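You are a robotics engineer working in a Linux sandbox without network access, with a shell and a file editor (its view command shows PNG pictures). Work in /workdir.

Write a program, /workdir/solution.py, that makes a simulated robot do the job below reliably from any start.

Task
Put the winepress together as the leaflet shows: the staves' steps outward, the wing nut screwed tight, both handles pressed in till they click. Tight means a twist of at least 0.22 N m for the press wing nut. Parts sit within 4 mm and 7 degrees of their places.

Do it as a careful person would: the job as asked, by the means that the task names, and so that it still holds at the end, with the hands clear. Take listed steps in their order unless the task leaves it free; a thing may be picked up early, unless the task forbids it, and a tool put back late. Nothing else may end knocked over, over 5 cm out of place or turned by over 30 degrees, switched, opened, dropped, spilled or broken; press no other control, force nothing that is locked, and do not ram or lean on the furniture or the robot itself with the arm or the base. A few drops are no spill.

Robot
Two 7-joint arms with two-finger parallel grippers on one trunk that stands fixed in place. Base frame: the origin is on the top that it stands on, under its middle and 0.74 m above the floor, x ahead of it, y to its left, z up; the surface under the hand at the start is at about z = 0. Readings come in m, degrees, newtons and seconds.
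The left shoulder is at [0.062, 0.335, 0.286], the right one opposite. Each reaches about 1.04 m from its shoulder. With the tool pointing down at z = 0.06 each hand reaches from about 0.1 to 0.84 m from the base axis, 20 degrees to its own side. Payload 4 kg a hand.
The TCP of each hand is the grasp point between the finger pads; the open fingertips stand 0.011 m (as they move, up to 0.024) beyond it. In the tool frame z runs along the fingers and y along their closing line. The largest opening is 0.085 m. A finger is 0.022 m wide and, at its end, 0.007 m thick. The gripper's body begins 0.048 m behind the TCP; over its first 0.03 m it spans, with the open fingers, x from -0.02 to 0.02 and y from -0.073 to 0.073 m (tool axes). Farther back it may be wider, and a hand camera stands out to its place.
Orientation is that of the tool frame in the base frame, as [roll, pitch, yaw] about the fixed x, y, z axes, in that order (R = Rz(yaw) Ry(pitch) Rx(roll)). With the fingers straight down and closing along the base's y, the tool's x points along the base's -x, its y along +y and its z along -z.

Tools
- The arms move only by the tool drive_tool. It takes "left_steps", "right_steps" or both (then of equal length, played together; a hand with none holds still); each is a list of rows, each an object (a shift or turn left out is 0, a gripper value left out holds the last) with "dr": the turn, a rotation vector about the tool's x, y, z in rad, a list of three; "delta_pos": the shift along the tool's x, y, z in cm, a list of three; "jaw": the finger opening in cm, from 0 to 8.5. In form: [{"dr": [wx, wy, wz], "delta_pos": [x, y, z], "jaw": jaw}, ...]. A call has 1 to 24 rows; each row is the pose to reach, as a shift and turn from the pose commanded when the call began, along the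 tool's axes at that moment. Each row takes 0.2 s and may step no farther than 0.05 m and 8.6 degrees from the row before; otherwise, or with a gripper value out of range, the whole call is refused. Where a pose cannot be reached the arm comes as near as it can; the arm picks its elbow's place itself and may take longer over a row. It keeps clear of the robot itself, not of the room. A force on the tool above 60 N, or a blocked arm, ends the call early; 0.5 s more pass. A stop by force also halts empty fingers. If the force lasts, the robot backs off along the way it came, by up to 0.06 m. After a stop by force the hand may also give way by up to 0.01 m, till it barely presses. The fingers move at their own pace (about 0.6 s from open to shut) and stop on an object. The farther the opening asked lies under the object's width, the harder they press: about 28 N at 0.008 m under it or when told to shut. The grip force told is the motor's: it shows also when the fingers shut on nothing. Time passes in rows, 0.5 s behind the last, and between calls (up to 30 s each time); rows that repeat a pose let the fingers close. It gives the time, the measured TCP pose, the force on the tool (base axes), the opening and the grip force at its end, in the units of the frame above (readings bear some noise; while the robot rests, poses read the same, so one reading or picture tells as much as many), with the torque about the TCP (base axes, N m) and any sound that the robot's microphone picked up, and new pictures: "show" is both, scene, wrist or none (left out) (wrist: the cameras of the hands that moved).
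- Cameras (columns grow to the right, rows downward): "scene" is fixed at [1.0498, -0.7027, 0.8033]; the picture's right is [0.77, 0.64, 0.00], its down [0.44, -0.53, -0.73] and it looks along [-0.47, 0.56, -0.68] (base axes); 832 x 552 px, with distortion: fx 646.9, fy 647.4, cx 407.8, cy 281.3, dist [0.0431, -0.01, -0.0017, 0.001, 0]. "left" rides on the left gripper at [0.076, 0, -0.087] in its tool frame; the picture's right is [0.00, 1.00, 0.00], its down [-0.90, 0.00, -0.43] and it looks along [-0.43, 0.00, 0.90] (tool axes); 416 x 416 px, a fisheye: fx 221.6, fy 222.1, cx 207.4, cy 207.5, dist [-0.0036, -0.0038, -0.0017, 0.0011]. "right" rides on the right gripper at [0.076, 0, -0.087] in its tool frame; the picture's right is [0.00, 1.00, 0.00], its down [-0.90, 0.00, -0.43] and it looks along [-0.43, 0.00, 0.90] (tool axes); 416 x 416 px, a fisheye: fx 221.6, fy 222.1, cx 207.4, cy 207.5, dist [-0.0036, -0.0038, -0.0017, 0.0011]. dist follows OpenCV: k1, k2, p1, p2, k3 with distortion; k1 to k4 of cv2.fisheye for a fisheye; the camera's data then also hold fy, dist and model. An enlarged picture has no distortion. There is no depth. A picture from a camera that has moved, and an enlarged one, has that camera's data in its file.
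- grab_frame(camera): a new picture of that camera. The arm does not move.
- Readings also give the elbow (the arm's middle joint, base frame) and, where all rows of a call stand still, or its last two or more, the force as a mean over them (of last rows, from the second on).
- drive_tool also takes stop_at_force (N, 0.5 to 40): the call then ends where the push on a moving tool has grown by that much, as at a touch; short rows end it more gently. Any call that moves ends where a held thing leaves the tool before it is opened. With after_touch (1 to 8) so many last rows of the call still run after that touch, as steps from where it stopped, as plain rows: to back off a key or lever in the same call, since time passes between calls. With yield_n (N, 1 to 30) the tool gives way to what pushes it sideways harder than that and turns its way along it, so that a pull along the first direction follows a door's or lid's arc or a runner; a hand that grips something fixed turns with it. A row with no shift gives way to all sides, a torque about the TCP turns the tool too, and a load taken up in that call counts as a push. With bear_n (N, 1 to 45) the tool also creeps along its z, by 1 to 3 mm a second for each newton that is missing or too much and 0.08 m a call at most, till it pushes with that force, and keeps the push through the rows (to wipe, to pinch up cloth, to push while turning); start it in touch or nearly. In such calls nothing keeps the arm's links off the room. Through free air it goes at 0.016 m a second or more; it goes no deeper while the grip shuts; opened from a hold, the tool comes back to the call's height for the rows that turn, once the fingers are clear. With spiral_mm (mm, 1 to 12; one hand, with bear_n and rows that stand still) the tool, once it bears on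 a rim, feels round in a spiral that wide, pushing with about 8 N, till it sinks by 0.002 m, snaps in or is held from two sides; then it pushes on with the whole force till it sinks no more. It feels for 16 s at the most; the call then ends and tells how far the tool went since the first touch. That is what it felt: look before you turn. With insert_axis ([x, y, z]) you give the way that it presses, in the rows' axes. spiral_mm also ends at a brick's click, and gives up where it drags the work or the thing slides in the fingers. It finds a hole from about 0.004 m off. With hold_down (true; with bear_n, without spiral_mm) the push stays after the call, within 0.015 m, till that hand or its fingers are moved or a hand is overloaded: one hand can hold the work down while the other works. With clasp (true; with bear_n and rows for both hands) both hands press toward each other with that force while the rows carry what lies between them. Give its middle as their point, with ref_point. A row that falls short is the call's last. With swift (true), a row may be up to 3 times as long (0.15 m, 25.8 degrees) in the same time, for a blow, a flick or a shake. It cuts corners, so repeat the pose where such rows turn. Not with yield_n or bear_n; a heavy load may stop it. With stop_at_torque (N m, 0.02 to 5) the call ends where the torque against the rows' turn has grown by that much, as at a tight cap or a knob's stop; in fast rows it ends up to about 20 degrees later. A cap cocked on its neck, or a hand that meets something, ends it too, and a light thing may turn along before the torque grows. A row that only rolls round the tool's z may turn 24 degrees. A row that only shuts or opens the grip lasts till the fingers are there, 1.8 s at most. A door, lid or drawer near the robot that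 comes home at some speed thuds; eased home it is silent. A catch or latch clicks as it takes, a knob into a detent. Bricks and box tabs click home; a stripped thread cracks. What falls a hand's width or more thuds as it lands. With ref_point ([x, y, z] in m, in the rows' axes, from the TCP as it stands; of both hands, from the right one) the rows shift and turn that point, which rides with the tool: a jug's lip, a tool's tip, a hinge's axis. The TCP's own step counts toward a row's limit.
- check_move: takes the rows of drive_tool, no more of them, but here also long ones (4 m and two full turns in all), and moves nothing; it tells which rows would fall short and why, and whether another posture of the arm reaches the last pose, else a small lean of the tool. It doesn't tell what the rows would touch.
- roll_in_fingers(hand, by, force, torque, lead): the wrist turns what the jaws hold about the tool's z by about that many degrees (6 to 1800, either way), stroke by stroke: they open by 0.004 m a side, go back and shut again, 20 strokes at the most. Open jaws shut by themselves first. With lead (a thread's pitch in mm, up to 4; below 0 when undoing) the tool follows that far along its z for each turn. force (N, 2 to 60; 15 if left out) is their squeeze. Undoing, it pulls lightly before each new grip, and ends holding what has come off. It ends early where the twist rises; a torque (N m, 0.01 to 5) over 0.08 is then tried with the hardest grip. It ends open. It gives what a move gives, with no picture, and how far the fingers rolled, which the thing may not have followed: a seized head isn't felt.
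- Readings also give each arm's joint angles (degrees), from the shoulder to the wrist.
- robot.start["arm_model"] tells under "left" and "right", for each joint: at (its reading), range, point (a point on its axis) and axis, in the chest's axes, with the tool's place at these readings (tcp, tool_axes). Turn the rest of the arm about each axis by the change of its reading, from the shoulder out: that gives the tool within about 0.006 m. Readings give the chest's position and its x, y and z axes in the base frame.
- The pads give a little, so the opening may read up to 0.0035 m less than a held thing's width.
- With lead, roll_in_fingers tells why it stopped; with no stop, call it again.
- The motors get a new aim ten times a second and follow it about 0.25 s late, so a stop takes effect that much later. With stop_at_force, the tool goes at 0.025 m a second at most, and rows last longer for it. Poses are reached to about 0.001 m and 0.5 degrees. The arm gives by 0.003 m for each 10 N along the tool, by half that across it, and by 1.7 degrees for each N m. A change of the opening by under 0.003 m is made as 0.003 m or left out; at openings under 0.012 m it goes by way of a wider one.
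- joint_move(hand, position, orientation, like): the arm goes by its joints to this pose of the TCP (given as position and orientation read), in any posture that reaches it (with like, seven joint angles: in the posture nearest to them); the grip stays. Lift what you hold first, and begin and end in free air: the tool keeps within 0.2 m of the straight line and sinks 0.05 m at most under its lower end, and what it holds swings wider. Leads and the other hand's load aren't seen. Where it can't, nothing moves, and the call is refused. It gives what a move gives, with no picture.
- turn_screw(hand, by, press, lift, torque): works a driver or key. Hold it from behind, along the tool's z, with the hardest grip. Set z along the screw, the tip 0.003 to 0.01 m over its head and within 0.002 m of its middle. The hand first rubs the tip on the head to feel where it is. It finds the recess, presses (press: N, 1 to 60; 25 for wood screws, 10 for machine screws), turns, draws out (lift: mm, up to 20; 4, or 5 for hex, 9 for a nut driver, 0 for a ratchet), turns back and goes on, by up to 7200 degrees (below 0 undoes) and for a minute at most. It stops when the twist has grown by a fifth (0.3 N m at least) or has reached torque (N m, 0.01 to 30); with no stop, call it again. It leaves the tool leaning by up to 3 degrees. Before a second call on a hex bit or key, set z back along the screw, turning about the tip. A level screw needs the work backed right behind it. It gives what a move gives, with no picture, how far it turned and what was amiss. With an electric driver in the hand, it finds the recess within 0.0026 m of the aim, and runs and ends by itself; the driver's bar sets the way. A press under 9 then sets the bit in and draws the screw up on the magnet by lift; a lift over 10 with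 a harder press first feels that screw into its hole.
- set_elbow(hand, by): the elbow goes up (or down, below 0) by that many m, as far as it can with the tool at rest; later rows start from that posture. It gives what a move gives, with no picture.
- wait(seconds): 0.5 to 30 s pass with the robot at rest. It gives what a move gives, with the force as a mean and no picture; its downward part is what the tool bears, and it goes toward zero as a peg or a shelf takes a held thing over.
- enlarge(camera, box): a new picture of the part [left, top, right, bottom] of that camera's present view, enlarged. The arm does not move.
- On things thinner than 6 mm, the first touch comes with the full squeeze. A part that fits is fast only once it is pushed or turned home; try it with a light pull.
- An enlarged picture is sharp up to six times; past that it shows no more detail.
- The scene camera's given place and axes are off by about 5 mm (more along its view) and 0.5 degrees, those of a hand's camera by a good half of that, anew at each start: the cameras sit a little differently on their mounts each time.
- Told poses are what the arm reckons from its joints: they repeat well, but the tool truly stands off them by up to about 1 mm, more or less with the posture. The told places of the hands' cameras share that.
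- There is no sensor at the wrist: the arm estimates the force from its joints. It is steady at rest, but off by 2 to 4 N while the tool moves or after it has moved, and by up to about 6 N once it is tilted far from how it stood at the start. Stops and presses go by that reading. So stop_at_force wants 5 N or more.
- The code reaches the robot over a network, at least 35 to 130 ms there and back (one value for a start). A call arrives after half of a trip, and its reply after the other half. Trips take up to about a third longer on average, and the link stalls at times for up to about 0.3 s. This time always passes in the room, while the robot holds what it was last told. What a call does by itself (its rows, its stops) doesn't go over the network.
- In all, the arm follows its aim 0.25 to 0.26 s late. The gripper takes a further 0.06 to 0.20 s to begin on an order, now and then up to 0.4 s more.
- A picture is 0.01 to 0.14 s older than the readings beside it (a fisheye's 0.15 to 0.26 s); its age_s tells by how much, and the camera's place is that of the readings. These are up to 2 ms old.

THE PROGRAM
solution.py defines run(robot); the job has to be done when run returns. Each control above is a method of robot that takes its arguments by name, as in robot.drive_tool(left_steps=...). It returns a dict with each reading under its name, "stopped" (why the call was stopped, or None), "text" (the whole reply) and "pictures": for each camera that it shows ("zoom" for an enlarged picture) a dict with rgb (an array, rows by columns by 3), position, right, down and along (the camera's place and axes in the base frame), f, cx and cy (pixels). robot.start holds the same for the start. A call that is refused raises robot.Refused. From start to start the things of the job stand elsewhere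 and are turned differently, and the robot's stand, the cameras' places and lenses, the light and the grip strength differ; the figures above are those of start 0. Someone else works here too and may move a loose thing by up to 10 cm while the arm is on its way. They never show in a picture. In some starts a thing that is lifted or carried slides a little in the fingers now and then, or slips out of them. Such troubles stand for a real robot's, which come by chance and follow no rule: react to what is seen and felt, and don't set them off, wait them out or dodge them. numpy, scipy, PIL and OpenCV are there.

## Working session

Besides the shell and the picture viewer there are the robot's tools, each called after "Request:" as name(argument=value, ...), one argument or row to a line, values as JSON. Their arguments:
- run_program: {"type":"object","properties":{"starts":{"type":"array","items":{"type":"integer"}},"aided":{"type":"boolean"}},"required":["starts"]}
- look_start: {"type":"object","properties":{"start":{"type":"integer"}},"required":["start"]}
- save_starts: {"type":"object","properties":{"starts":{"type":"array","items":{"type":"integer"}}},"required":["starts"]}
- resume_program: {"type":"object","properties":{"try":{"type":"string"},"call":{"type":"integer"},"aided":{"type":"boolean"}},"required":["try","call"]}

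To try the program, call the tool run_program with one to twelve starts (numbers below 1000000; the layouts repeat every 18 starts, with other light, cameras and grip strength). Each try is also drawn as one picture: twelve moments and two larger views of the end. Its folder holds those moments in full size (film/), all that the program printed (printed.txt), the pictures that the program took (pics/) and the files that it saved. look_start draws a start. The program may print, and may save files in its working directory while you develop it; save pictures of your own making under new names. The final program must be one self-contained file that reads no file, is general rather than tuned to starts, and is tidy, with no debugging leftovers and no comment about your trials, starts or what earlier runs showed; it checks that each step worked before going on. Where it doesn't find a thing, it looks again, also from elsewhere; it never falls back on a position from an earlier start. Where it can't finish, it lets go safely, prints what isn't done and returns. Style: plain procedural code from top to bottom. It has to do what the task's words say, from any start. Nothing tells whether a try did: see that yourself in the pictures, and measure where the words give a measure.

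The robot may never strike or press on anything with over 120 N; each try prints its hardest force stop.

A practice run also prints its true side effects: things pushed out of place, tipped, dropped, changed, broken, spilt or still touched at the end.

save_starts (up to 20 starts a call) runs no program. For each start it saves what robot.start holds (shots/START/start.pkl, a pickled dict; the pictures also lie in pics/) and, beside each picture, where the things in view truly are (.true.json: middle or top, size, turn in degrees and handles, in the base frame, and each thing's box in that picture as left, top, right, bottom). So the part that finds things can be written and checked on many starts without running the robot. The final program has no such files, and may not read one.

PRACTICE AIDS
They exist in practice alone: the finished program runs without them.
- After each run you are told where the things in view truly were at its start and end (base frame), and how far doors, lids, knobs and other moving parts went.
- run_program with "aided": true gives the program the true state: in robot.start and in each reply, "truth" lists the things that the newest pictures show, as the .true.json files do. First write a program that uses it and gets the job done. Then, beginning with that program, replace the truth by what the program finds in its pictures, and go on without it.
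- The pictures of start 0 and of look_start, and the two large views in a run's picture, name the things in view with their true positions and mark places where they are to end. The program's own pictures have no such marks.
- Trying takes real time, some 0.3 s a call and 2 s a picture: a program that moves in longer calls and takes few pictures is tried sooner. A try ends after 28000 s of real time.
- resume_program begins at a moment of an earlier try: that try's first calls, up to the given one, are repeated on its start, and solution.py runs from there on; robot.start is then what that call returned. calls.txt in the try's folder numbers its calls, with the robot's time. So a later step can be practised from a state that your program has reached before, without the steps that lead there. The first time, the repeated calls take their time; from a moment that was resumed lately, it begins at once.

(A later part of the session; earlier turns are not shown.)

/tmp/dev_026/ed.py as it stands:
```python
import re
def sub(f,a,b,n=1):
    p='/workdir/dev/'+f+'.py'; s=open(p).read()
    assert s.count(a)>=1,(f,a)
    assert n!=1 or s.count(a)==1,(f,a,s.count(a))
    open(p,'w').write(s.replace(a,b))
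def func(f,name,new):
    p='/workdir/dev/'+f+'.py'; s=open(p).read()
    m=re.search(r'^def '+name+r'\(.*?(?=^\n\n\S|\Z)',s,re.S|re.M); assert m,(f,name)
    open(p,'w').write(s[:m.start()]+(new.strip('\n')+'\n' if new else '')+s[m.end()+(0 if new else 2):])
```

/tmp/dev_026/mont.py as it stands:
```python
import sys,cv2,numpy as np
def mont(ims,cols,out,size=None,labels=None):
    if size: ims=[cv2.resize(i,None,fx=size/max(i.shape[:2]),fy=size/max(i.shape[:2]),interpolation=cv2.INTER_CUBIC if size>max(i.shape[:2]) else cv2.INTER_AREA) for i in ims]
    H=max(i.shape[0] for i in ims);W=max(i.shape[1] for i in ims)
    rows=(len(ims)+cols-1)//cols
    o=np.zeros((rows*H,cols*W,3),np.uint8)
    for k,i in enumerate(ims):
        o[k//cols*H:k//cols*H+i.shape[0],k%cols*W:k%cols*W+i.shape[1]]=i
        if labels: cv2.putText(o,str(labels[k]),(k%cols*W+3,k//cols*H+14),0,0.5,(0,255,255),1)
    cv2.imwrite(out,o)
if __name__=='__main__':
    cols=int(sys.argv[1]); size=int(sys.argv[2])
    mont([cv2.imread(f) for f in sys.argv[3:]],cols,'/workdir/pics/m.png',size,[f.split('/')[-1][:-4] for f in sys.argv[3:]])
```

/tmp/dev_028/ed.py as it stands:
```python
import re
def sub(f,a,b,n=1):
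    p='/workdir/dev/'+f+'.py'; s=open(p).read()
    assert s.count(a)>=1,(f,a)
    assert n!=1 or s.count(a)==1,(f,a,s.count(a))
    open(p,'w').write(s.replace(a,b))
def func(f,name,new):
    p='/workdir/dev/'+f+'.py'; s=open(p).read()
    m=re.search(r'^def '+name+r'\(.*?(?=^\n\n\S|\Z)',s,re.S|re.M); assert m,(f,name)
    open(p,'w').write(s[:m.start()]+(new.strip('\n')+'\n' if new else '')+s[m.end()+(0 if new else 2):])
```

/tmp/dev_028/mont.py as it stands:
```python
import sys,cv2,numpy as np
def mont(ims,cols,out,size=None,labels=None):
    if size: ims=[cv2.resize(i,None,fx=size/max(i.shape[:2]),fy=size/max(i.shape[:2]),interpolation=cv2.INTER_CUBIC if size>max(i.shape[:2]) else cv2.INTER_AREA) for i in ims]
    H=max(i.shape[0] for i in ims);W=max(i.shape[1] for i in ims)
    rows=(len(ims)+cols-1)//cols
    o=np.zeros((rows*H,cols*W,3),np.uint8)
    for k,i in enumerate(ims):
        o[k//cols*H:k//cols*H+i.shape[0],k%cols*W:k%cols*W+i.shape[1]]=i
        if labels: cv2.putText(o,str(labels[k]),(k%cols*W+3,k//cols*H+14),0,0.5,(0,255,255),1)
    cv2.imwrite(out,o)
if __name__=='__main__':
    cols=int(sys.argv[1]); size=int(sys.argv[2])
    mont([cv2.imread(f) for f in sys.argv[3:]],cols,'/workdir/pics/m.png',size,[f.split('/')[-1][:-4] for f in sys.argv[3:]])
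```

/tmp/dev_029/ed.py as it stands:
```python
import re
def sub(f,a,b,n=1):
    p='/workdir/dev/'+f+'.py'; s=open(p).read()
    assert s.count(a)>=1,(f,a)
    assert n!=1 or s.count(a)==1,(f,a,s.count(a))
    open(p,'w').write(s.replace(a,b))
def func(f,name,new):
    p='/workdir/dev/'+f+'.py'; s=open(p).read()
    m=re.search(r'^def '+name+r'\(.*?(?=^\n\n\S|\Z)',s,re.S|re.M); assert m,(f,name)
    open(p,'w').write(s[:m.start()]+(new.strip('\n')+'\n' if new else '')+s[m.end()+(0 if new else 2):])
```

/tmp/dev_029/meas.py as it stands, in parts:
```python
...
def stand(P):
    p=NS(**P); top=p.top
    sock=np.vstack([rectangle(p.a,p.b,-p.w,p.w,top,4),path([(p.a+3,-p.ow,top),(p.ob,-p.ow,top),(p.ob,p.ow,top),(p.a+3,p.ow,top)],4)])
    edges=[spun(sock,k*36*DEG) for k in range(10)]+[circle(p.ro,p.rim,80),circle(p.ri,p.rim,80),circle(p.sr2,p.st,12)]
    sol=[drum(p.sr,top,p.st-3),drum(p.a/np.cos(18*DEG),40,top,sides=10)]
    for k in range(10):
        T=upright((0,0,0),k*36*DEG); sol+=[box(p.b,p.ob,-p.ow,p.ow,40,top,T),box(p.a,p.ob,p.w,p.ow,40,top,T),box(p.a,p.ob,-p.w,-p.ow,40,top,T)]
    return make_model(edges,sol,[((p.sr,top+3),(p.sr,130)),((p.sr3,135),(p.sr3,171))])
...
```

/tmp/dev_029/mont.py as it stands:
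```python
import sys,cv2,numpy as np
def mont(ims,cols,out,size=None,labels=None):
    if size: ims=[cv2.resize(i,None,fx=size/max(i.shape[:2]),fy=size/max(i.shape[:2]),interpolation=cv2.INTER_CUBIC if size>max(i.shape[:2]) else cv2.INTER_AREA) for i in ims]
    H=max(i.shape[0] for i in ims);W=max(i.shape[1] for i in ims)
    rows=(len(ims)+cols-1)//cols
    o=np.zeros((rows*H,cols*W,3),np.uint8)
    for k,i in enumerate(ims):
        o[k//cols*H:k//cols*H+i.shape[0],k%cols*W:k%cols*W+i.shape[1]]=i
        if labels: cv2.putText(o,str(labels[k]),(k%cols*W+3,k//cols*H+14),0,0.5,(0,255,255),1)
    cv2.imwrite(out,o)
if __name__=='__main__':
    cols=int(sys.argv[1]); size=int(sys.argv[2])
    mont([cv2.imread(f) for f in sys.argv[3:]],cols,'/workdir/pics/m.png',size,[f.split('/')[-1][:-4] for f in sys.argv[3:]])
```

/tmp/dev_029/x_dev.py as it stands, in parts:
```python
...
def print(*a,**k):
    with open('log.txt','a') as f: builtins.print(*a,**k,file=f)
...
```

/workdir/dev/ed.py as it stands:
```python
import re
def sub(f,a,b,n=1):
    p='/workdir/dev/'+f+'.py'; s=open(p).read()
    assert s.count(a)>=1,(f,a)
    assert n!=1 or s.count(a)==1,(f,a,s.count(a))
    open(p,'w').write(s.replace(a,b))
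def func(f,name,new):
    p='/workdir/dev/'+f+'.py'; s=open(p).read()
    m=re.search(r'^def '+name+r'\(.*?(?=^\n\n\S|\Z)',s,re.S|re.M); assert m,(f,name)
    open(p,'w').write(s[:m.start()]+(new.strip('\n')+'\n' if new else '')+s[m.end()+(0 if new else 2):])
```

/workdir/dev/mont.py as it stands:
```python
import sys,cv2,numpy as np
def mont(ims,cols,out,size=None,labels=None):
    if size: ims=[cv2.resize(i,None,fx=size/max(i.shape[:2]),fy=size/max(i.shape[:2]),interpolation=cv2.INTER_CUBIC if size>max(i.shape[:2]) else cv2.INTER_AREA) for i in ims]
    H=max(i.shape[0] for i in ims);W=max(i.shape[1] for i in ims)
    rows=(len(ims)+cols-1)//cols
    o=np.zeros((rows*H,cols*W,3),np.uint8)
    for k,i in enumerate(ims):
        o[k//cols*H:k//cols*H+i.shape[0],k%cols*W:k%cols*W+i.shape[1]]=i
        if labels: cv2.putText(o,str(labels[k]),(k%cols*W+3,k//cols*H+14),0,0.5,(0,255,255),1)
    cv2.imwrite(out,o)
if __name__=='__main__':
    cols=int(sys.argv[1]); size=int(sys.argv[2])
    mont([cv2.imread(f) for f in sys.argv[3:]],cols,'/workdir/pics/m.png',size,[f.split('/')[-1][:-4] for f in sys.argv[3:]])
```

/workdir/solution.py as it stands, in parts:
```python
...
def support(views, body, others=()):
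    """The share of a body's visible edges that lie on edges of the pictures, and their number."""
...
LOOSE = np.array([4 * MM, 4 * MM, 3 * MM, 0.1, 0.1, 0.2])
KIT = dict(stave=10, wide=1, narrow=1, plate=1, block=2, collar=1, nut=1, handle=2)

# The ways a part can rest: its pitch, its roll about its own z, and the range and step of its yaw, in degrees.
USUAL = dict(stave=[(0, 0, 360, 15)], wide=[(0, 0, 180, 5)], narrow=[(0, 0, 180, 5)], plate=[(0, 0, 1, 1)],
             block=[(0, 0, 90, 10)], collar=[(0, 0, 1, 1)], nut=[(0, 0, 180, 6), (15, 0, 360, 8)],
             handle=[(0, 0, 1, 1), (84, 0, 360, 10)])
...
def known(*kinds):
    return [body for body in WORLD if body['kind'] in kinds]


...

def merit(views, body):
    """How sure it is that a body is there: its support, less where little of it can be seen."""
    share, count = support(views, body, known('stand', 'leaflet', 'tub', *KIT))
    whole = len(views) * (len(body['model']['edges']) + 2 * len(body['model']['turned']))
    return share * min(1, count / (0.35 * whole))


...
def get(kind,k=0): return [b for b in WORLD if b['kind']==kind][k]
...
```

```bash
cd /workdir; grep -n "== 10 wide" -A22 runs/029_start9/log.txt | cut -c1-190; head -8 runs/029_start9/log.txt | cut -c1-700; ls runs/029_start9 | grep '_10_' | tr '\n' ' ' | cut -c1-1500; cat dev/y_log.py | head -120
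```

```text
98:== 10 wide [448s #321 1231r]
99-  sight [459s #327 1250r] False [0. 0. 0.] [0. 0. 0.] z 7.9 tilt 0 0.59
100-Trying again: the wide hoop is not where it was seen.
101-world [493s #349 1366r] wide(628,186,15;89,0|1.03) {}
102-  sight [514s #352 1397r] True [ 1.48 -0.79 -0.17] [ 0.02 -0.03  0.42] z 8.0 tilt 0 0.81
103-  take [514s #352 1397r] left [630.17 263.99  34.59] cost 0.7 crowd 0.0 lean 0,0 w 13 jaw 25 
104-  watch [524s #359 1426r] [ 0.35  1.3  -0.64] [-0.06 -0.1   0.4 ] st [0. 0.] 0.0 wide=0.85/554
105-DROP 10 wide [528s #361 1439r] [609.81  93.29 166.88] low 159 r 179
106-Trying again: dropped on purpose.
107-world [534s #375 1506r] wide(612,96,15;117,0|1.01) {}
108-  sight [556s #378 1531r] True [ 0.36 -0.59 -0.21] [   0.19   -0.48 -180.  ] z 8.0 tilt 0 0.87
109-  take [556s #378 1531r] left [576.6  165.74  34.59] cost 0.6 crowd 0.0 lean 0,0 w 13 jaw 25 
110-      [566s #383 1559r] go l [577.4 165.2  67.8] F [-0.4  0.3  0.1] Tz -0.15 o 0.0 stopped in row 5 (left hand): the held thing left the tool; 
111-Trying again: the wide hoop slipped out of the fingers.
112-world [573s #409 1677r] wide(612,97,15;-63,0|0.96) {}
113-  sight [606s #412 1701r] True [ 0.31 -0.57 -0.08] [ 0.24  0.02 -0.28] z 8.0 tilt 0 0.88
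114-  take [606s #412 1701r] left [576.74 167.09  34.59] cost 0.6 crowd 0.0 lean 0,0 w 13 jaw 25 
115-  watch [616s #419 1737r] [0.01 0.6  0.23] [ 0.14 -0.19 -0.25] st [0. 0.] 0.0 wide=0.64/566
116-  watch [624s #425 1761r] [-0.83 -1.61 -0.09] [-0.01  0.1  -0.73] st [-0.18  0.23] 0.0 wide=0.89/553 stand=0.82/2468
117-  watch [625s #429 1770r] [ 0.36  0.2  -0.61] [-0.04  0.04  0.15] st [0.29 0.3 ] -0.0 wide=0.86/831 stand=0.83/3225
118-  push [632s #431 1796r] True [ 0.9  -0.16  0.77] F [-1.4 -0.7  5.2] o 0.014 q [ 61  46  28  80 -23  59 -30]
119-  seat [634s #435 1808r] True [0.87 0.12 0.53] [ 0.01 -0.24 -0.33] st [ 0.32 -0.04] wide=0.87/295 stand=0.90/2186
120-== 11 narrow [634s #435 1808r]
world [55s #47 264r] stand(528,-66,-0;-178,0|0.97) mat(560,226,0;-0,0|0.69) rack(562,-354,0;0,0|0.57) leaflet(369,-71,-0;-0,0|0.74) tub(367,-628,0;-0,0|0.99) collar(405,-263,9;0,1|1.32) block(526,-298,9;65,1|1.28) plate(474,-437,9;7,0|1.28) narrow(474,280,9;-90,0|1.13) nut(672,383,7;21,11|1.12) handle(499,138,9;3,1|1.05) wide(628,186,8;89,0|0.92) block(519,-208,4;1,10|0.84) handle(492,154,16;132,83|0.82) {}
== 0 stave [55s #47 264r]
  sight [100s #50 288r] True [-3.5  -0.48  0.  ] [-0.   0.  -0.1] z 8.0 tilt 0 0.89
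  take [100s #50 288r] right [ 610.96 -466.39  113.11] cost 1.2 crowd 0.0 lean 0,0 w 11 jaw 23 
  watch [107s #57 311r] [-0.54  2.26  3.27] [-0.98 -0.47 -1.62] st [0. 0.] 0.0 stave=0.95/286
  watch [112s #61 327r] [-0.63 -1.24 -0.05] [ 0.17 -0.7   2.  ] st [ 0.51 -0.31] -0.0 stave=0.85/294 stand=0.84/871
  watch [114s #64 334r] [ 0.83  0.33 -0.86] [ 0.23  0.4  -0.39] st [-0.4   0.45] 0.0 stave=0.93/291 stand=0.98/615
  push [118s #66 344r] True [0.48 0.12 2.06] F [-2.   0.1  4.2] o 0.0107 q [ 32  45   3  69  -2  66 -81]
d094_10_sight.jpg d095_10_study_bad.jpg d096_10_study_bad.jpg d097_10_study_bad.jpg d098_10_sight.jpg d099_10_watch.jpg d100_10_watch.jpg d101_10_sight.jpg d102_10_sight.jpg d103_10_watch.jpg d104_10_watch.jpg d105_10_watch.jpg d106_10_watch.jpg d107_10_watch.jpg d108_10_watch.jpg d109_10_watch.jpg d110_10_seat.jpg d111_10_seat.jpg v0327_10_sight_left.pkl v0330_10_study_left.pkl v0333_10_study_left.pkl v0337_10_study_left.pkl v0341_10_find_press_left.pkl v0342_10_find_press_right.pkl v0343_10_find_press_scene.pkl v0344_10_tile_views_left.pkl v0345_10_tile_views_scene.pkl v0346_10_tile_views_left.pkl v0347_10_tile_views_scene.pkl v0348_10_tile_views_left.pkl v0349_10_tile_views_scene.pkl v0352_10_sight_left.pkl v0358_10_watch_left.pkl v0359_10_watch_scene.pkl v0365_10_find_press_left.pkl v0366_10_find_press_right.pkl v0367_10_find_press_scene.pkl v0368_10_tile_views_left.pkl v0369_10_tile_views_scene.pkl v0370_10_tile_views_left.pkl v0371_10_tile_views_scene.pkl v0372_10_tile_views_right.pkl v0373_10_tile_views_scene.pkl v0374_10_tile_views_left.pkl v0375_10_tile_views_scene.pkl v0378_10_sight_left.pkl v0388_10_find_press_left.pkl v0389_10_find_press_right.pkl v0390_10_find_press_scene.pkl v0391_10_survey_left.pkl v0392_10_survey_right.pkl v0393_10_survey_scene.pkl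 v0394_10_tile_views_left.pkl v0395_10_tile_views_scene.pkl v0396_10_tile_views_left.pkl v0397_10_tile_views_scene.pkl v0398_10_tile_views_left.pkl v0399_10_tile_views_scene.pkl v0400_10_tile_views_left.pkl v0401_10_

import sys, traceback, copy
T0=time.time()
def _tag(): return f"[{READ.get('clock',0):.0f}s #{CALLS[0]} {time.time()-T0:.0f}r]"
CALLS=[0]; LASTFIT={}
def _wrap(name,after=None,before=None):
    f=globals()[name]
    def g(*a,**k):
        s=before(*a,**k) if before else None
        try: r=f(*a,**k)
        except Trouble as t:
            if after and name in('sight','study','watch','seen_seated','see_nut'): _shots(name+'_bad')
            raise
        if after: after(r,s,*a,**k)
        return r
    globals()[name]=g
def _act(r,s,control,**k):
    CALLS[0]+=1
    if control in('enlarge','grab_frame'): return
    x=' '.join(l for l in r['text'].splitlines() if not l.startswith(('left','right','chest','clock','truth')))
    if x.strip():
        h='left' if 'left_steps' in k or k.get('hand')=='left' else 'right'
        x=x.replace('the commanded pose is now the measured one','').replace('by the amount asked','')
        print('     ',_tag(),sys._getframe(3).f_code.co_name,h[0],tool(h)[:3,3]*1000,'F',force(h),'Tz',twist(h),'o',opening(h),x[:200])
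_wrap('act',_act)
def _fit(r,s,views,bodies,reaches,others=(),**k): LASTFIT.update(views=views,bodies=bodies,others=others)
_wrap('fit',_fit)
def _shots(tag,bodies=None):
    if LASTFIT: show(f"{len(FITTED)}_{tag}",LASTFIT['views'],bodies or LASTFIT['bodies'],[o for o in LASTFIT['others'] if not bodies or not any(o is b for b in bodies)])
def _sup(): return ' '.join(f"{b['kind']}={b['support']:.2f}/{b['shown']}" for b in LASTFIT['bodies'])
def _d(a,b): return f"{(b[:3,3]-a[:3,3])*1000} {turn_vector(b@inverse(a))/DEG}"
def _b(hand,body,*a): return body['pose'].copy(),the_stand()['pose'].copy()
def _sight(r,s,hand,body): print('  sight',_tag(),r,_d(s[0],body['pose']),'z',round(body['pose'][2,3]*1000,1),'tilt',round(tilt_of(body['pose'])/DEG),f"{merit(LASTFIT['views'],body):.2f}"); _shots('sight',[body])
_wrap('sight',_sight,_b)
def _study(r,s,body): print('  study',_tag(),middle_of(body)*1000,'up',body['pose'][2,:3],'low',round(points_of(body)[:,2].min()*1000,1),f"{merit(LASTFIT['views'],body):.2f}"); _shots('study',[body])
_wrap('study',_study)
def _watch(r,s,hand,cams,target=None):
    b=ARM[hand]['held']; R=tool(hand)[:3,:3].T
    print('  watch',_tag(),R@(b['pose'][:3,3]-s[0][:3,3])*1000,R@turn_vector(b['pose']@inverse(s[0]))/DEG,'st',(the_stand()['pose']-s[1])[:2,3]*1000,round(wrap(yaw_of(the_stand()['pose'])-yaw_of(s[1]))/DEG,1),_sup()); _shots('watch')
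_wrap('watch',_watch,lambda hand,*a:_b(hand,ARM[hand]['held']))
def _seat(r,s,body,*a): print('  seat',_tag(),r,P(inverse(the_stand()['pose']@body['seat'])@body['pose']),'st',(the_stand()['pose']-s[1])[:2,3]*1000,_sup()); _shots('seat')
_wrap('seen_seated',_seat,lambda body,*a:_b(0,body))
def _nut(r,s,hand,nut): print('  nut',_tag(),(nut['pose'][:3,3]-the_stand()['pose'][:3,3])*1000,'slip',round(wrap(yaw_of(nut['pose'])-yaw_of(s[0]),np.pi)/DEG,1),'stand',the_stand()['pose'][:2,3]*1000,round(yaw_of(the_stand()['pose'])/DEG,1),_sup())
_wrap('see_nut',_nut,_b)
_wrap('tighten',lambda r,s,hand,a:print('  tighten',r,twist(hand)))
def _take(plan):
    h=plan['hand']; e=plan['goal']@inverse(plan['grip'])
    print('  take',_tag(),h,plan['start'][:3,3]*1000,f"cost {plan['cost']:.1f} crowd {plan['crowding']:.1f} lean {lean_of(plan['start'])/DEG:.0f},{lean_of(e)/DEG:.0f} w {plan['width']*1000:.0f} jaw {plan['jaw']*1000:.0f}",'RELAY'*('layovers' in plan))
_wrap('take',lambda r,s,p:r or print('  PUT BACK'),_take)
_wrap('push_in',lambda r,s,hand,end,sl:print('  push',_tag(),r,(tool(hand)-end)[:3,3]*1000,'F',force(hand),'o',opening(hand),'q',np.round(READ[hand+'_joint angles']).astype(int)))
_wrap('press_handle',lambda r,s,b:print('  pressed',_tag(),HEARD))
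def _world(r,s,*a):
    if len(FITTED)+len(EMPTIED)>0: print('world',_tag(),' '.join(f"{b['kind']}({middle_of(b)[0]*1000:.0f},{middle_of(b)[1]*1000:.0f},{middle_of(b)[2]*1000:.0f};{yaw_of(b['pose'])/DEG:.0f},{tilt_of(b['pose'])/DEG:.0f}|{b.get('merit',0):.2f})" for b in known(ORDER[len(FITTED)]) if 'merit' in b),missing()); return
    print('world',_tag(),' '.join(f"{b['kind']}({b['pose'][0,3]*1000:.0f},{b['pose'][1,3]*1000:.0f},{b['pose'][2,3]*1000:.0f};{yaw_of(b['pose'])/DEG:.0f},{tilt_of(b['pose'])/DEG:.0f}|{b.get('merit',b.get('support',0)):.2f})" for b in WORLD if b['kind']!='stave' or 'merit' in b),missing())
for n in('survey','search_tiles'): _wrap(n,_world)
def _look(v,s,camera,*a):
    if sys._getframe(2).f_code.co_name=='calibrate': return
    f=sys._getframe(2); f=f.f_back if f.f_code.co_name=='<listcomp>' else f
    if f.f_code.co_name=='calibrate': return
    W=[{k:x for k,x in b.items() if k not in('views','model')} for b in WORLD]
    A={h:dict(ARM[h],held=None if not ARM[h]['held'] else [b is ARM[h]['held'] for b in WORLD].index(True)) for h in HANDS}
    R={k:x for k,x in READ.items() if k not in('pictures','truth')}; R['TINT']=TINT; R['last']=LINK.get('lost')
    pickle.dump((dict(v,image=cv2.imencode('.jpg',np.clip(v['image']+.5,0,255).astype('u1'),[1,98,cv2.IMWRITE_JPEG_SAMPLING_FACTOR,cv2.IMWRITE_JPEG_SAMPLING_FACTOR_444])[1]),W,A,R,MOUNT,FITTED),open(f'v{CALLS[0]:04d}_{len(FITTED)}_{f.f_code.co_name}_{camera}.pkl','wb'))
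_wrap('look',_look)
def _go(r,s,hand,*g,**k):
    if ARM[hand]['held'] and g and sys._getframe(2).f_code.co_name=='cross': LEGS.append(f"{distance(s[:2,3],tool(hand)[:2,3])*1000:.0f}@{points_of(ARM[hand]['held'])[:,2].min()*1000:.0f}")
LEGS=[]
_wrap('go',_go,lambda hand,*g,**k:tool(hand))
_wrap('cross',lambda r,s,*a:LEGS and print('  legs',*[l for l in LEGS if int(l.split('@')[0])>3]),lambda *a:LEGS.clear())
def _state():
    strip=lambda b:{k:v for k,v in b.items() if k!='views'}
    W=[strip(b) for b in WORLD]; A={h:dict(ARM[h],held=None if not ARM[h]['held'] else W[[b is ARM[h]['held'] for b in WORLD].index(True)]) for h in HANDS}
    pickle.dump((MOUNT,A,W,{c:dict(v,image=np.zeros(v['image'].shape[:2],'u1')) for c,v in LENS.items()},FITTED,(MISTAKEN,EMPTIED,TINT,UNTOUCHED),CALLS[0]),open(f'state{len(FITTED)}.pkl','wb'))
def _build(kind): print(f'== {len(FITTED)} {kind}',_tag()); _state()
_wrap('build',None,_build)
_run=run
def run(robot):
    try:
        if RESUME:
            m,a,w,l,f,mi,c=pickle.load(open(RESUME,'rb')); LINK['robot']=robot; READ.update(robot.start)
            MOUNT.update(m); ARM.update(a); WORLD[:]=w; LENS.update(l); FITTED[:]=f; MISTAKEN[:]=mi[0]; EMPTIED.update(mi[1]); TINT.update(mi[2]); UNTOUCHED.update(mi[3]); CALLS[0]=c
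            g=globals(); real=g['build']; skip=[len(f)]
            def b2(kind):
                if skip[0]: skip[0]-=1
                else: real(kind)
            for n in('connect','calibrate','survey','swing_to','rise'): g[n]=lambda *a:None
            g['build']=b2
        _run(robot)
        print('END',_tag(),len(FITTED),'stand',P(the_stand()['pose']))
        for k,p in FITTED: print('   ',k,f'r {np.hypot(*p[:2,3])*1000:.1f} z {p[2,3]*1000:.1f} tilt {tilt_of(p)/DEG:.1f} yaw {yaw_of(p)/DEG:.1f}',end=';')
        v=[look(c,extent(the_stand()),.01) for c in CAMERAS]
        cv2.imwrite('final.jpg',np.hstack([cv2.resize(np.clip(x['image'],0,255).astype('u1')[...,::-1],(416,416)) for x in v]))
    except Exception: print(traceback.format_exc())
RESUME=None
```

```bash
cd /workdir; python3 dev/mont.py 3 600 runs/029_start9/d094_10_sight.jpg runs/029_start9/d095_10_study_bad.jpg runs/029_start9/d096_10_study_bad.jpg runs/029_start9/d097_10_study_bad.jpg runs/029_start9/d098_10_sight.jpg runs/029_start9/d103_10_watch.jpg
```

```text
(no output)
```

View /workdir/pics/m.png

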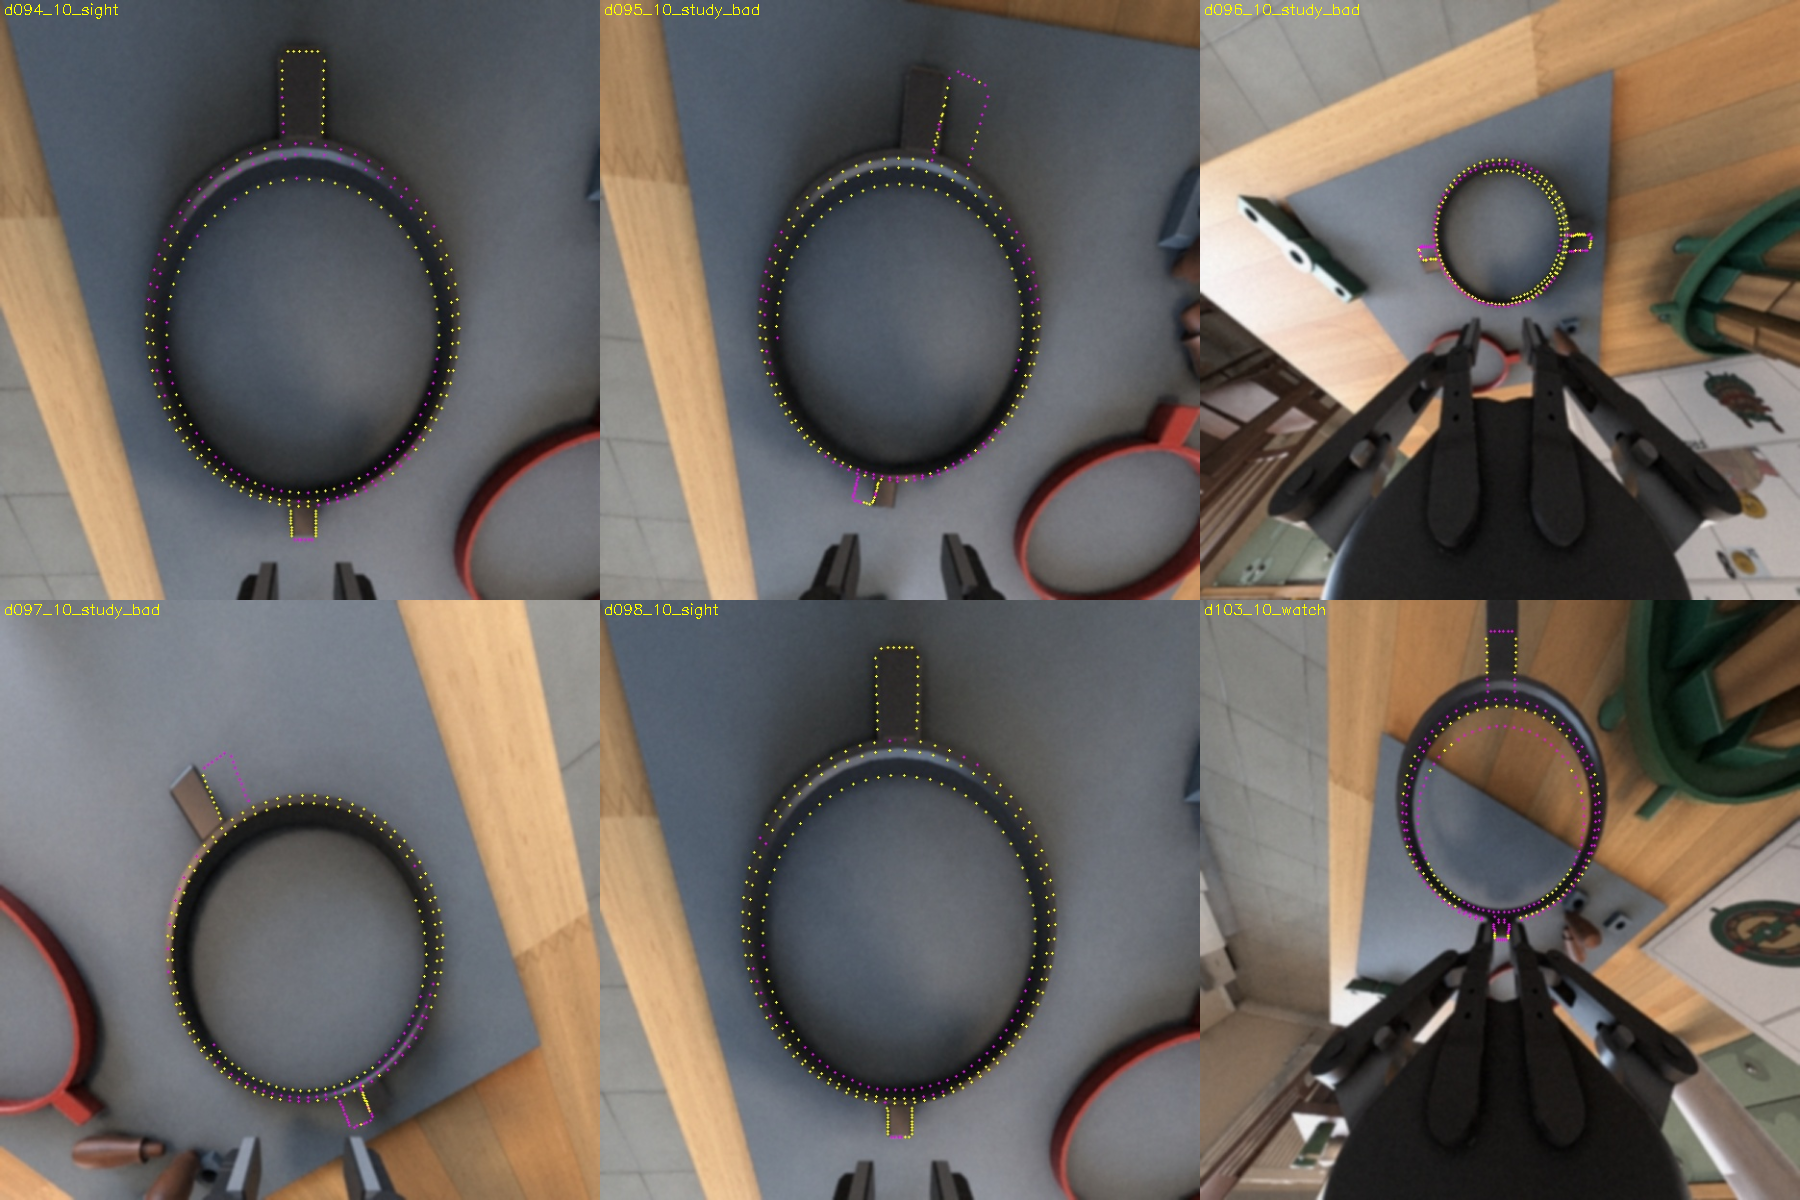

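```bash
cd /workdir; python3 - <<'E'
import glob,re,collections
S=collections.defaultdict(list); W=collections.defaultdict(list); T=collections.defaultdict(list)
for f in sorted(glob.glob('runs/02[3-9]_start*/log.txt')):
    kind=None
    for l in open(f):
        m=re.match(r'== \d+ (\w+)',l)
        if m: kind=m[1]
        if l.startswith('  sight'): S[kind].append(float(l.split()[-1]))
        if l.startswith('  seat'): T[kind]+= [float(x) for x in re.findall(kind+r'=([\d.]+)',l)]
        if l.startswith('  watch') and 'stand=' in l: W[kind]+= [float(x) for x in re.findall(kind+r'=([\d.]+)',l)]
        if l.startswith('world') and 'stand(' in l:
            print(f[5:-8],' '.join(re.findall(r'(?:wide|handle)\(.*?\|([\d.]+)\)',l)),l.split(') ')[-1].strip(), re.findall(r'wide\(.*?\|([\d.]+)\)',l))
for n,D in (('sight',S),('watch',W),('seat',T)):
    for k,v in D.items(): print(n,k,len(v),sorted(v)[:14])
E
```

```text
023_start0 0.94 0.94 0.93 {} ['0.94']
023_start0 0.94 0.93 {} []
023_start0 0.94 0.93 {'collar': 1} []
023_start0 0.94 0.93 {'collar': 1} []
023_start0 0.94 0.93 {'collar': 1} []
023_start0 0.94 0.93 {'collar': 1} []
023_start0 0.94 0.93 {'collar': 1} []
023_start2 1.18 1.07 0.92 {} ['0.92']
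023_start2 1.18 1.07 0.92 {} ['0.92']
023_start2 1.18 1.07 0.92 {} ['0.92']
023_start2 1.18 1.07 0.92 {} ['0.92']
023_start2 1.18 1.07 0.92 {} ['0.92']
023_start2 1.18 1.07 0.92 {} ['0.92']
023_start2 1.18 1.07 0.92 {} ['0.92']
023_start2 1.18 1.07 0.92 {} ['0.92']
023_start3 1.07 1.05 0.97 {} ['0.97']
023_start3 1.07 1.05 {} []
023_start3 1.07 1.05 {} []
023_start3 1.07 1.05 {} []
023_start3 1.07 1.05 {} []
023_start3 1.07 1.05 {} []
023_start3 1.07 1.05 {} []
023_start3 1.07 1.05 {} []
023_start4 1.09 1.03 0.99 {} ['1.03']
023_start4 1.09 0.99 {} []
023_start4 1.09 0.99 {} []
023_start4 1.09 0.99 {} []
023_start4 1.09 0.99 {} []
023_start4 1.09 0.99 {} []
023_start4 1.09 0.99 {} []
023_start4 1.09 0.99 {} []
024_start0 0.93 0.92 0.90 {} ['0.92']
024_start2 1.14 1.06 0.87 {} ['0.87']
024_start3 1.08 1.07 0.96 {} ['0.96']
024_start4 1.09 1.04 0.99 {} ['1.04']
025_start10 1.15 1.10 1.01 {} ['1.01']
025_start10 1.15 1.10 1.01 {'stave': 1} ['1.01']
025_start10 1.14 1.12 0.98 {} ['0.98']
025_start10 1.14 1.12 {'block': 1} []
025_start10 1.19 1.14 {} []
025_start3 1.10 1.08 0.99 {} ['0.99']
025_start3 1.10 1.08 {} []
025_start3 1.16 1.05 {} []
025_start3 1.05 1.16 {} []
025_start3 1.07 1.06 {} []
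025_start3 1.06 1.07 {} []
025_start5 1.06 0.98 0.97 {} ['0.97']
025_start5 1.06 0.98 {'nut': 1} []
025_start5 1.04 0.97 {} []
025_start7 1.20 1.08 1.05 {} ['1.05']
025_start7 1.20 1.08 1.05 {'stave': 1} ['1.05']
025_start7 1.17 1.07 1.06 {} ['1.06']
025_start7 1.17 1.07 1.06 {} ['1.06']
025_start7 1.16 1.08 1.03 {} ['1.03']
025_start7 1.16 1.08 1.03 {'stave': 1} ['1.03']
025_start7 1.19 1.09 1.05 {} ['1.05']
025_start7 1.19 1.09 1.05 {} ['1.05']
025_start7 1.17 1.07 1.06 {} ['1.06']
025_start7 1.17 1.07 1.06 {} ['1.06']
025_start7 1.15 1.08 1.06 {} ['1.06']
025_start7 1.15 1.08 1.06 {} ['1.06']
025_start7 1.17 1.08 1.06 {} ['1.06']
025_start7 1.17 1.08 1.06 {} ['1.06']
025_start7 1.18 1.08 1.06 {} ['1.06']
025_start7 1.18 1.08 1.06 {} ['1.06']
025_start7 1.16 1.09 1.06 {} ['1.06']
026_start10 1.15 1.12 1.00 {} ['1.00']
026_start10 1.15 1.12 1.00 {} ['1.00']
026_start10 1.15 1.12 1.00 {} ['1.00']
026_start10 1.16 1.11 1.01 {} ['1.01']
026_start10 1.16 1.11 1.01 {'stave': 1} ['1.01']
026_start10 1.17 1.14 1.01 {} ['1.01']
026_start10 1.17 1.14 {'wide': 1} []
026_start10 1.18 1.16 0.83 {} ['0.83']
026_start10 1.18 1.16 {'wide': 1} []
026_start10 1.19 1.16 0.84 {} ['0.84']
026_start10 1.19 1.16 0.84 {} ['0.84']
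026_start10 1.16 1.16 0.99 {} ['0.99']
026_start10 1.16 {'handle': 1} []
026_start10 1.14 1.12 {} []
026_start13 1.15 0.97 0.95 {} ['0.95']
026_start17 1.16 1.05 1.03 {} ['1.03']
026_start17 1.16 1.05 {'collar': 1} []
026_start17 1.13 1.08 {} []
026_start17 1.13 {'handle': 1} []
026_start17 1.11 0.89 {} []
026_start7 1.18 1.09 1.08 {} ['1.08']
026_start7 1.18 {'handle': 1} []
026_start7 1.14 1.01 {} []
027_start1 1.05 0.90 0.82 {} ['1.05']
027_start6 1.11 1.02 0.95 {} ['1.02']
027_start8 1.13 1.03 0.77 {} ['1.03']
027_start9 1.05 0.86 0.85 {} ['0.86']
028_start11 1.12 1.02 0.95 {} ['0.95']
028_start12 1.16 1.01 1.01 {} ['1.01']
028_start14 1.05 1.02 0.88 {} ['0.88']
028_start15 1.15 1.03 0.97 {} ['1.03']
029_start1 1.04 0.92 0.82 {} ['1.04']
029_start6 1.11 1.01 0.96 {} ['1.01']
029_start8 1.15 1.03 {'handle': 1} ['1.03']
029_start9 1.05 0.92 0.82 {} ['0.92']
sight stave 353 [0.63, 0.66, 0.66, 0.67, 0.7, 0.7, 0.72, 0.73, 0.73, 0.74, 0.76, 0.76, 0.77, 0.79]
sight wide 33 [0.59, 0.71, 0.71, 0.74, 0.75, 0.77, 0.81, 0.82, 0.82, 0.83, 0.83, 0.84, 0.84, 0.85]
sight narrow 29 [0.84, 0.85, 0.86, 0.86, 0.87, 0.88, 0.89, 0.89, 0.89, 0.91, 0.92, 0.92, 0.93, 0.93]
sight plate 32 [0.91, 0.92, 0.92, 0.92, 0.92, 0.92, 0.92, 0.92, 0.93, 0.93, 0.93, 0.93, 0.93, 0.94]
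sight block 41 [0.88, 0.92, 0.93, 0.94, 0.95, 0.96, 0.97, 0.97, 0.97, 0.97, 0.98, 0.99, 0.99, 0.99]
sight collar 30 [0.74, 0.81, 0.94, 0.95, 0.96, 0.97, 0.97, 0.97, 0.97, 0.97, 0.98, 0.98, 0.98, 0.98]
sight nut 19 [0.92, 0.93, 0.93, 0.94, 0.95, 0.97, 0.97, 0.98, 0.99, 0.99, 0.99, 0.99, 0.99, 0.99]
sight handle 44 [0.01, 0.03, 0.24, 0.85, 0.86, 0.86, 0.89, 0.9, 0.91, 0.91, 0.91, 0.92, 0.92, 0.93]
watch stave 468 [0.81, 0.81, 0.83, 0.83, 0.83, 0.83, 0.84, 0.84, 0.84, 0.84, 0.84, 0.84, 0.84, 0.84]
watch wide 46 [0.77, 0.78, 0.79, 0.79, 0.81, 0.81, 0.81, 0.81, 0.82, 0.83, 0.83, 0.83, 0.84, 0.84]
watch narrow 44 [0.82, 0.82, 0.82, 0.82, 0.82, 0.85, 0.85, 0.86, 0.86, 0.86, 0.86, 0.86, 0.87, 0.87]
watch plate 84 [0.32, 0.33, 0.34, 0.35, 0.36, 0.37, 0.88, 0.89, 0.91, 0.91, 0.92, 0.93, 0.93, 0.94]
watch block 74 [0.84, 0.84, 0.85, 0.87, 0.87, 0.88, 0.88, 0.89, 0.89, 0.89, 0.89, 0.89, 0.89, 0.89]
watch collar 36 [0.9, 0.91, 0.93, 0.93, 0.95, 0.95, 0.95, 0.95, 0.95, 0.95, 0.96, 0.96, 0.96, 0.96]
watch nut 30 [0.89, 0.91, 0.92, 0.94, 0.94, 0.95, 0.95, 0.95, 0.95, 0.95, 0.95, 0.95, 0.95, 0.96]
watch handle 54 [0.83, 0.84, 0.85, 0.86, 0.86, 0.86, 0.87, 0.88, 0.88, 0.88, 0.88, 0.89, 0.89, 0.9]
seat stave 233 [0.89, 0.9, 0.9, 0.92, 0.92, 0.92, 0.92, 0.92, 0.93, 0.93, 0.93, 0.93, 0.93, 0.93]
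seat wide 26 [0.37, 0.4, 0.42, 0.44, 0.58, 0.65, 0.77, 0.78, 0.81, 0.82, 0.82, 0.85, 0.85, 0.86]
seat narrow 25 [0.28, 0.33, 0.41, 0.48, 0.54, 0.78, 0.8, 0.81, 0.82, 0.87, 0.87, 0.88, 0.88, 0.88]
seat plate 19 [0.91, 0.91, 0.92, 0.92, 0.92, 0.92, 0.92, 0.93, 0.93, 0.93, 0.94, 0.94, 0.94, 0.95]
seat block 37 [0.91, 0.93, 0.93, 0.93, 0.94, 0.94, 0.95, 0.95, 0.95, 0.95, 0.95, 0.95, 0.95, 0.95]
seat collar 15 [0.97, 0.97, 0.98, 0.98, 0.98, 0.98, 0.98, 0.99, 0.99, 0.99, 0.99, 0.99, 0.99, 0.99]
seat nut 15 [0.95, 0.95, 0.96, 0.96, 0.96, 0.96, 0.96, 0.97, 0.97, 0.97, 0.97, 0.97, 0.97, 0.97]
seat handle 29 [0.81, 0.81, 0.85, 0.86, 0.86, 0.89, 0.91, 0.92, 0.92, 0.92, 0.92, 0.92, 0.93, 0.93]
```

```bash
cd /workdir; cat > /tmp/e3.py <<'E'
exec(open('/workdir/dev/ed.py').read())
func('f_find','merit','''def merit(views, body):
    """How sure it is that a body is there: its support, less where little of it can be seen."""
    share, count = support(views, body, known('stand', 'leaflet', 'tub', *KIT))
    whole = len(views) * (len(body['model']['edges']) + 2 * len(body['model']['turned']))
    return share / EDGE_SHARE.get(body['kind'], 1) * min(1, count / (0.35 * whole))
''')
sub('f_find','''handle=2)

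# The ways''','''handle=2)
# The black hoop shows fewer of its edges than the other parts do.
EDGE_SHARE = dict(wide=0.9)

# The ways''')
E
python3 /tmp/e3.py; dev/mk final; awk 'length>120' solution.py | wc -l; awk 'length>120 {print FNR": "length}' solution.py | tr '\n' ' '; dev/mk; tail -3 solution.py
```

```text
2126 lines
7
840: 122 903: 121 1077: 125 1377: 123 1476: 121 1530: 121 1989: 121 2252 lines
        cv2.imwrite('final.jpg',np.hstack([cv2.resize(np.clip(x['image'],0,255).astype('u1')[...,::-1],(416,416)) for x in v]))
    except Exception: print(traceback.format_exc())
RESUME=None
```

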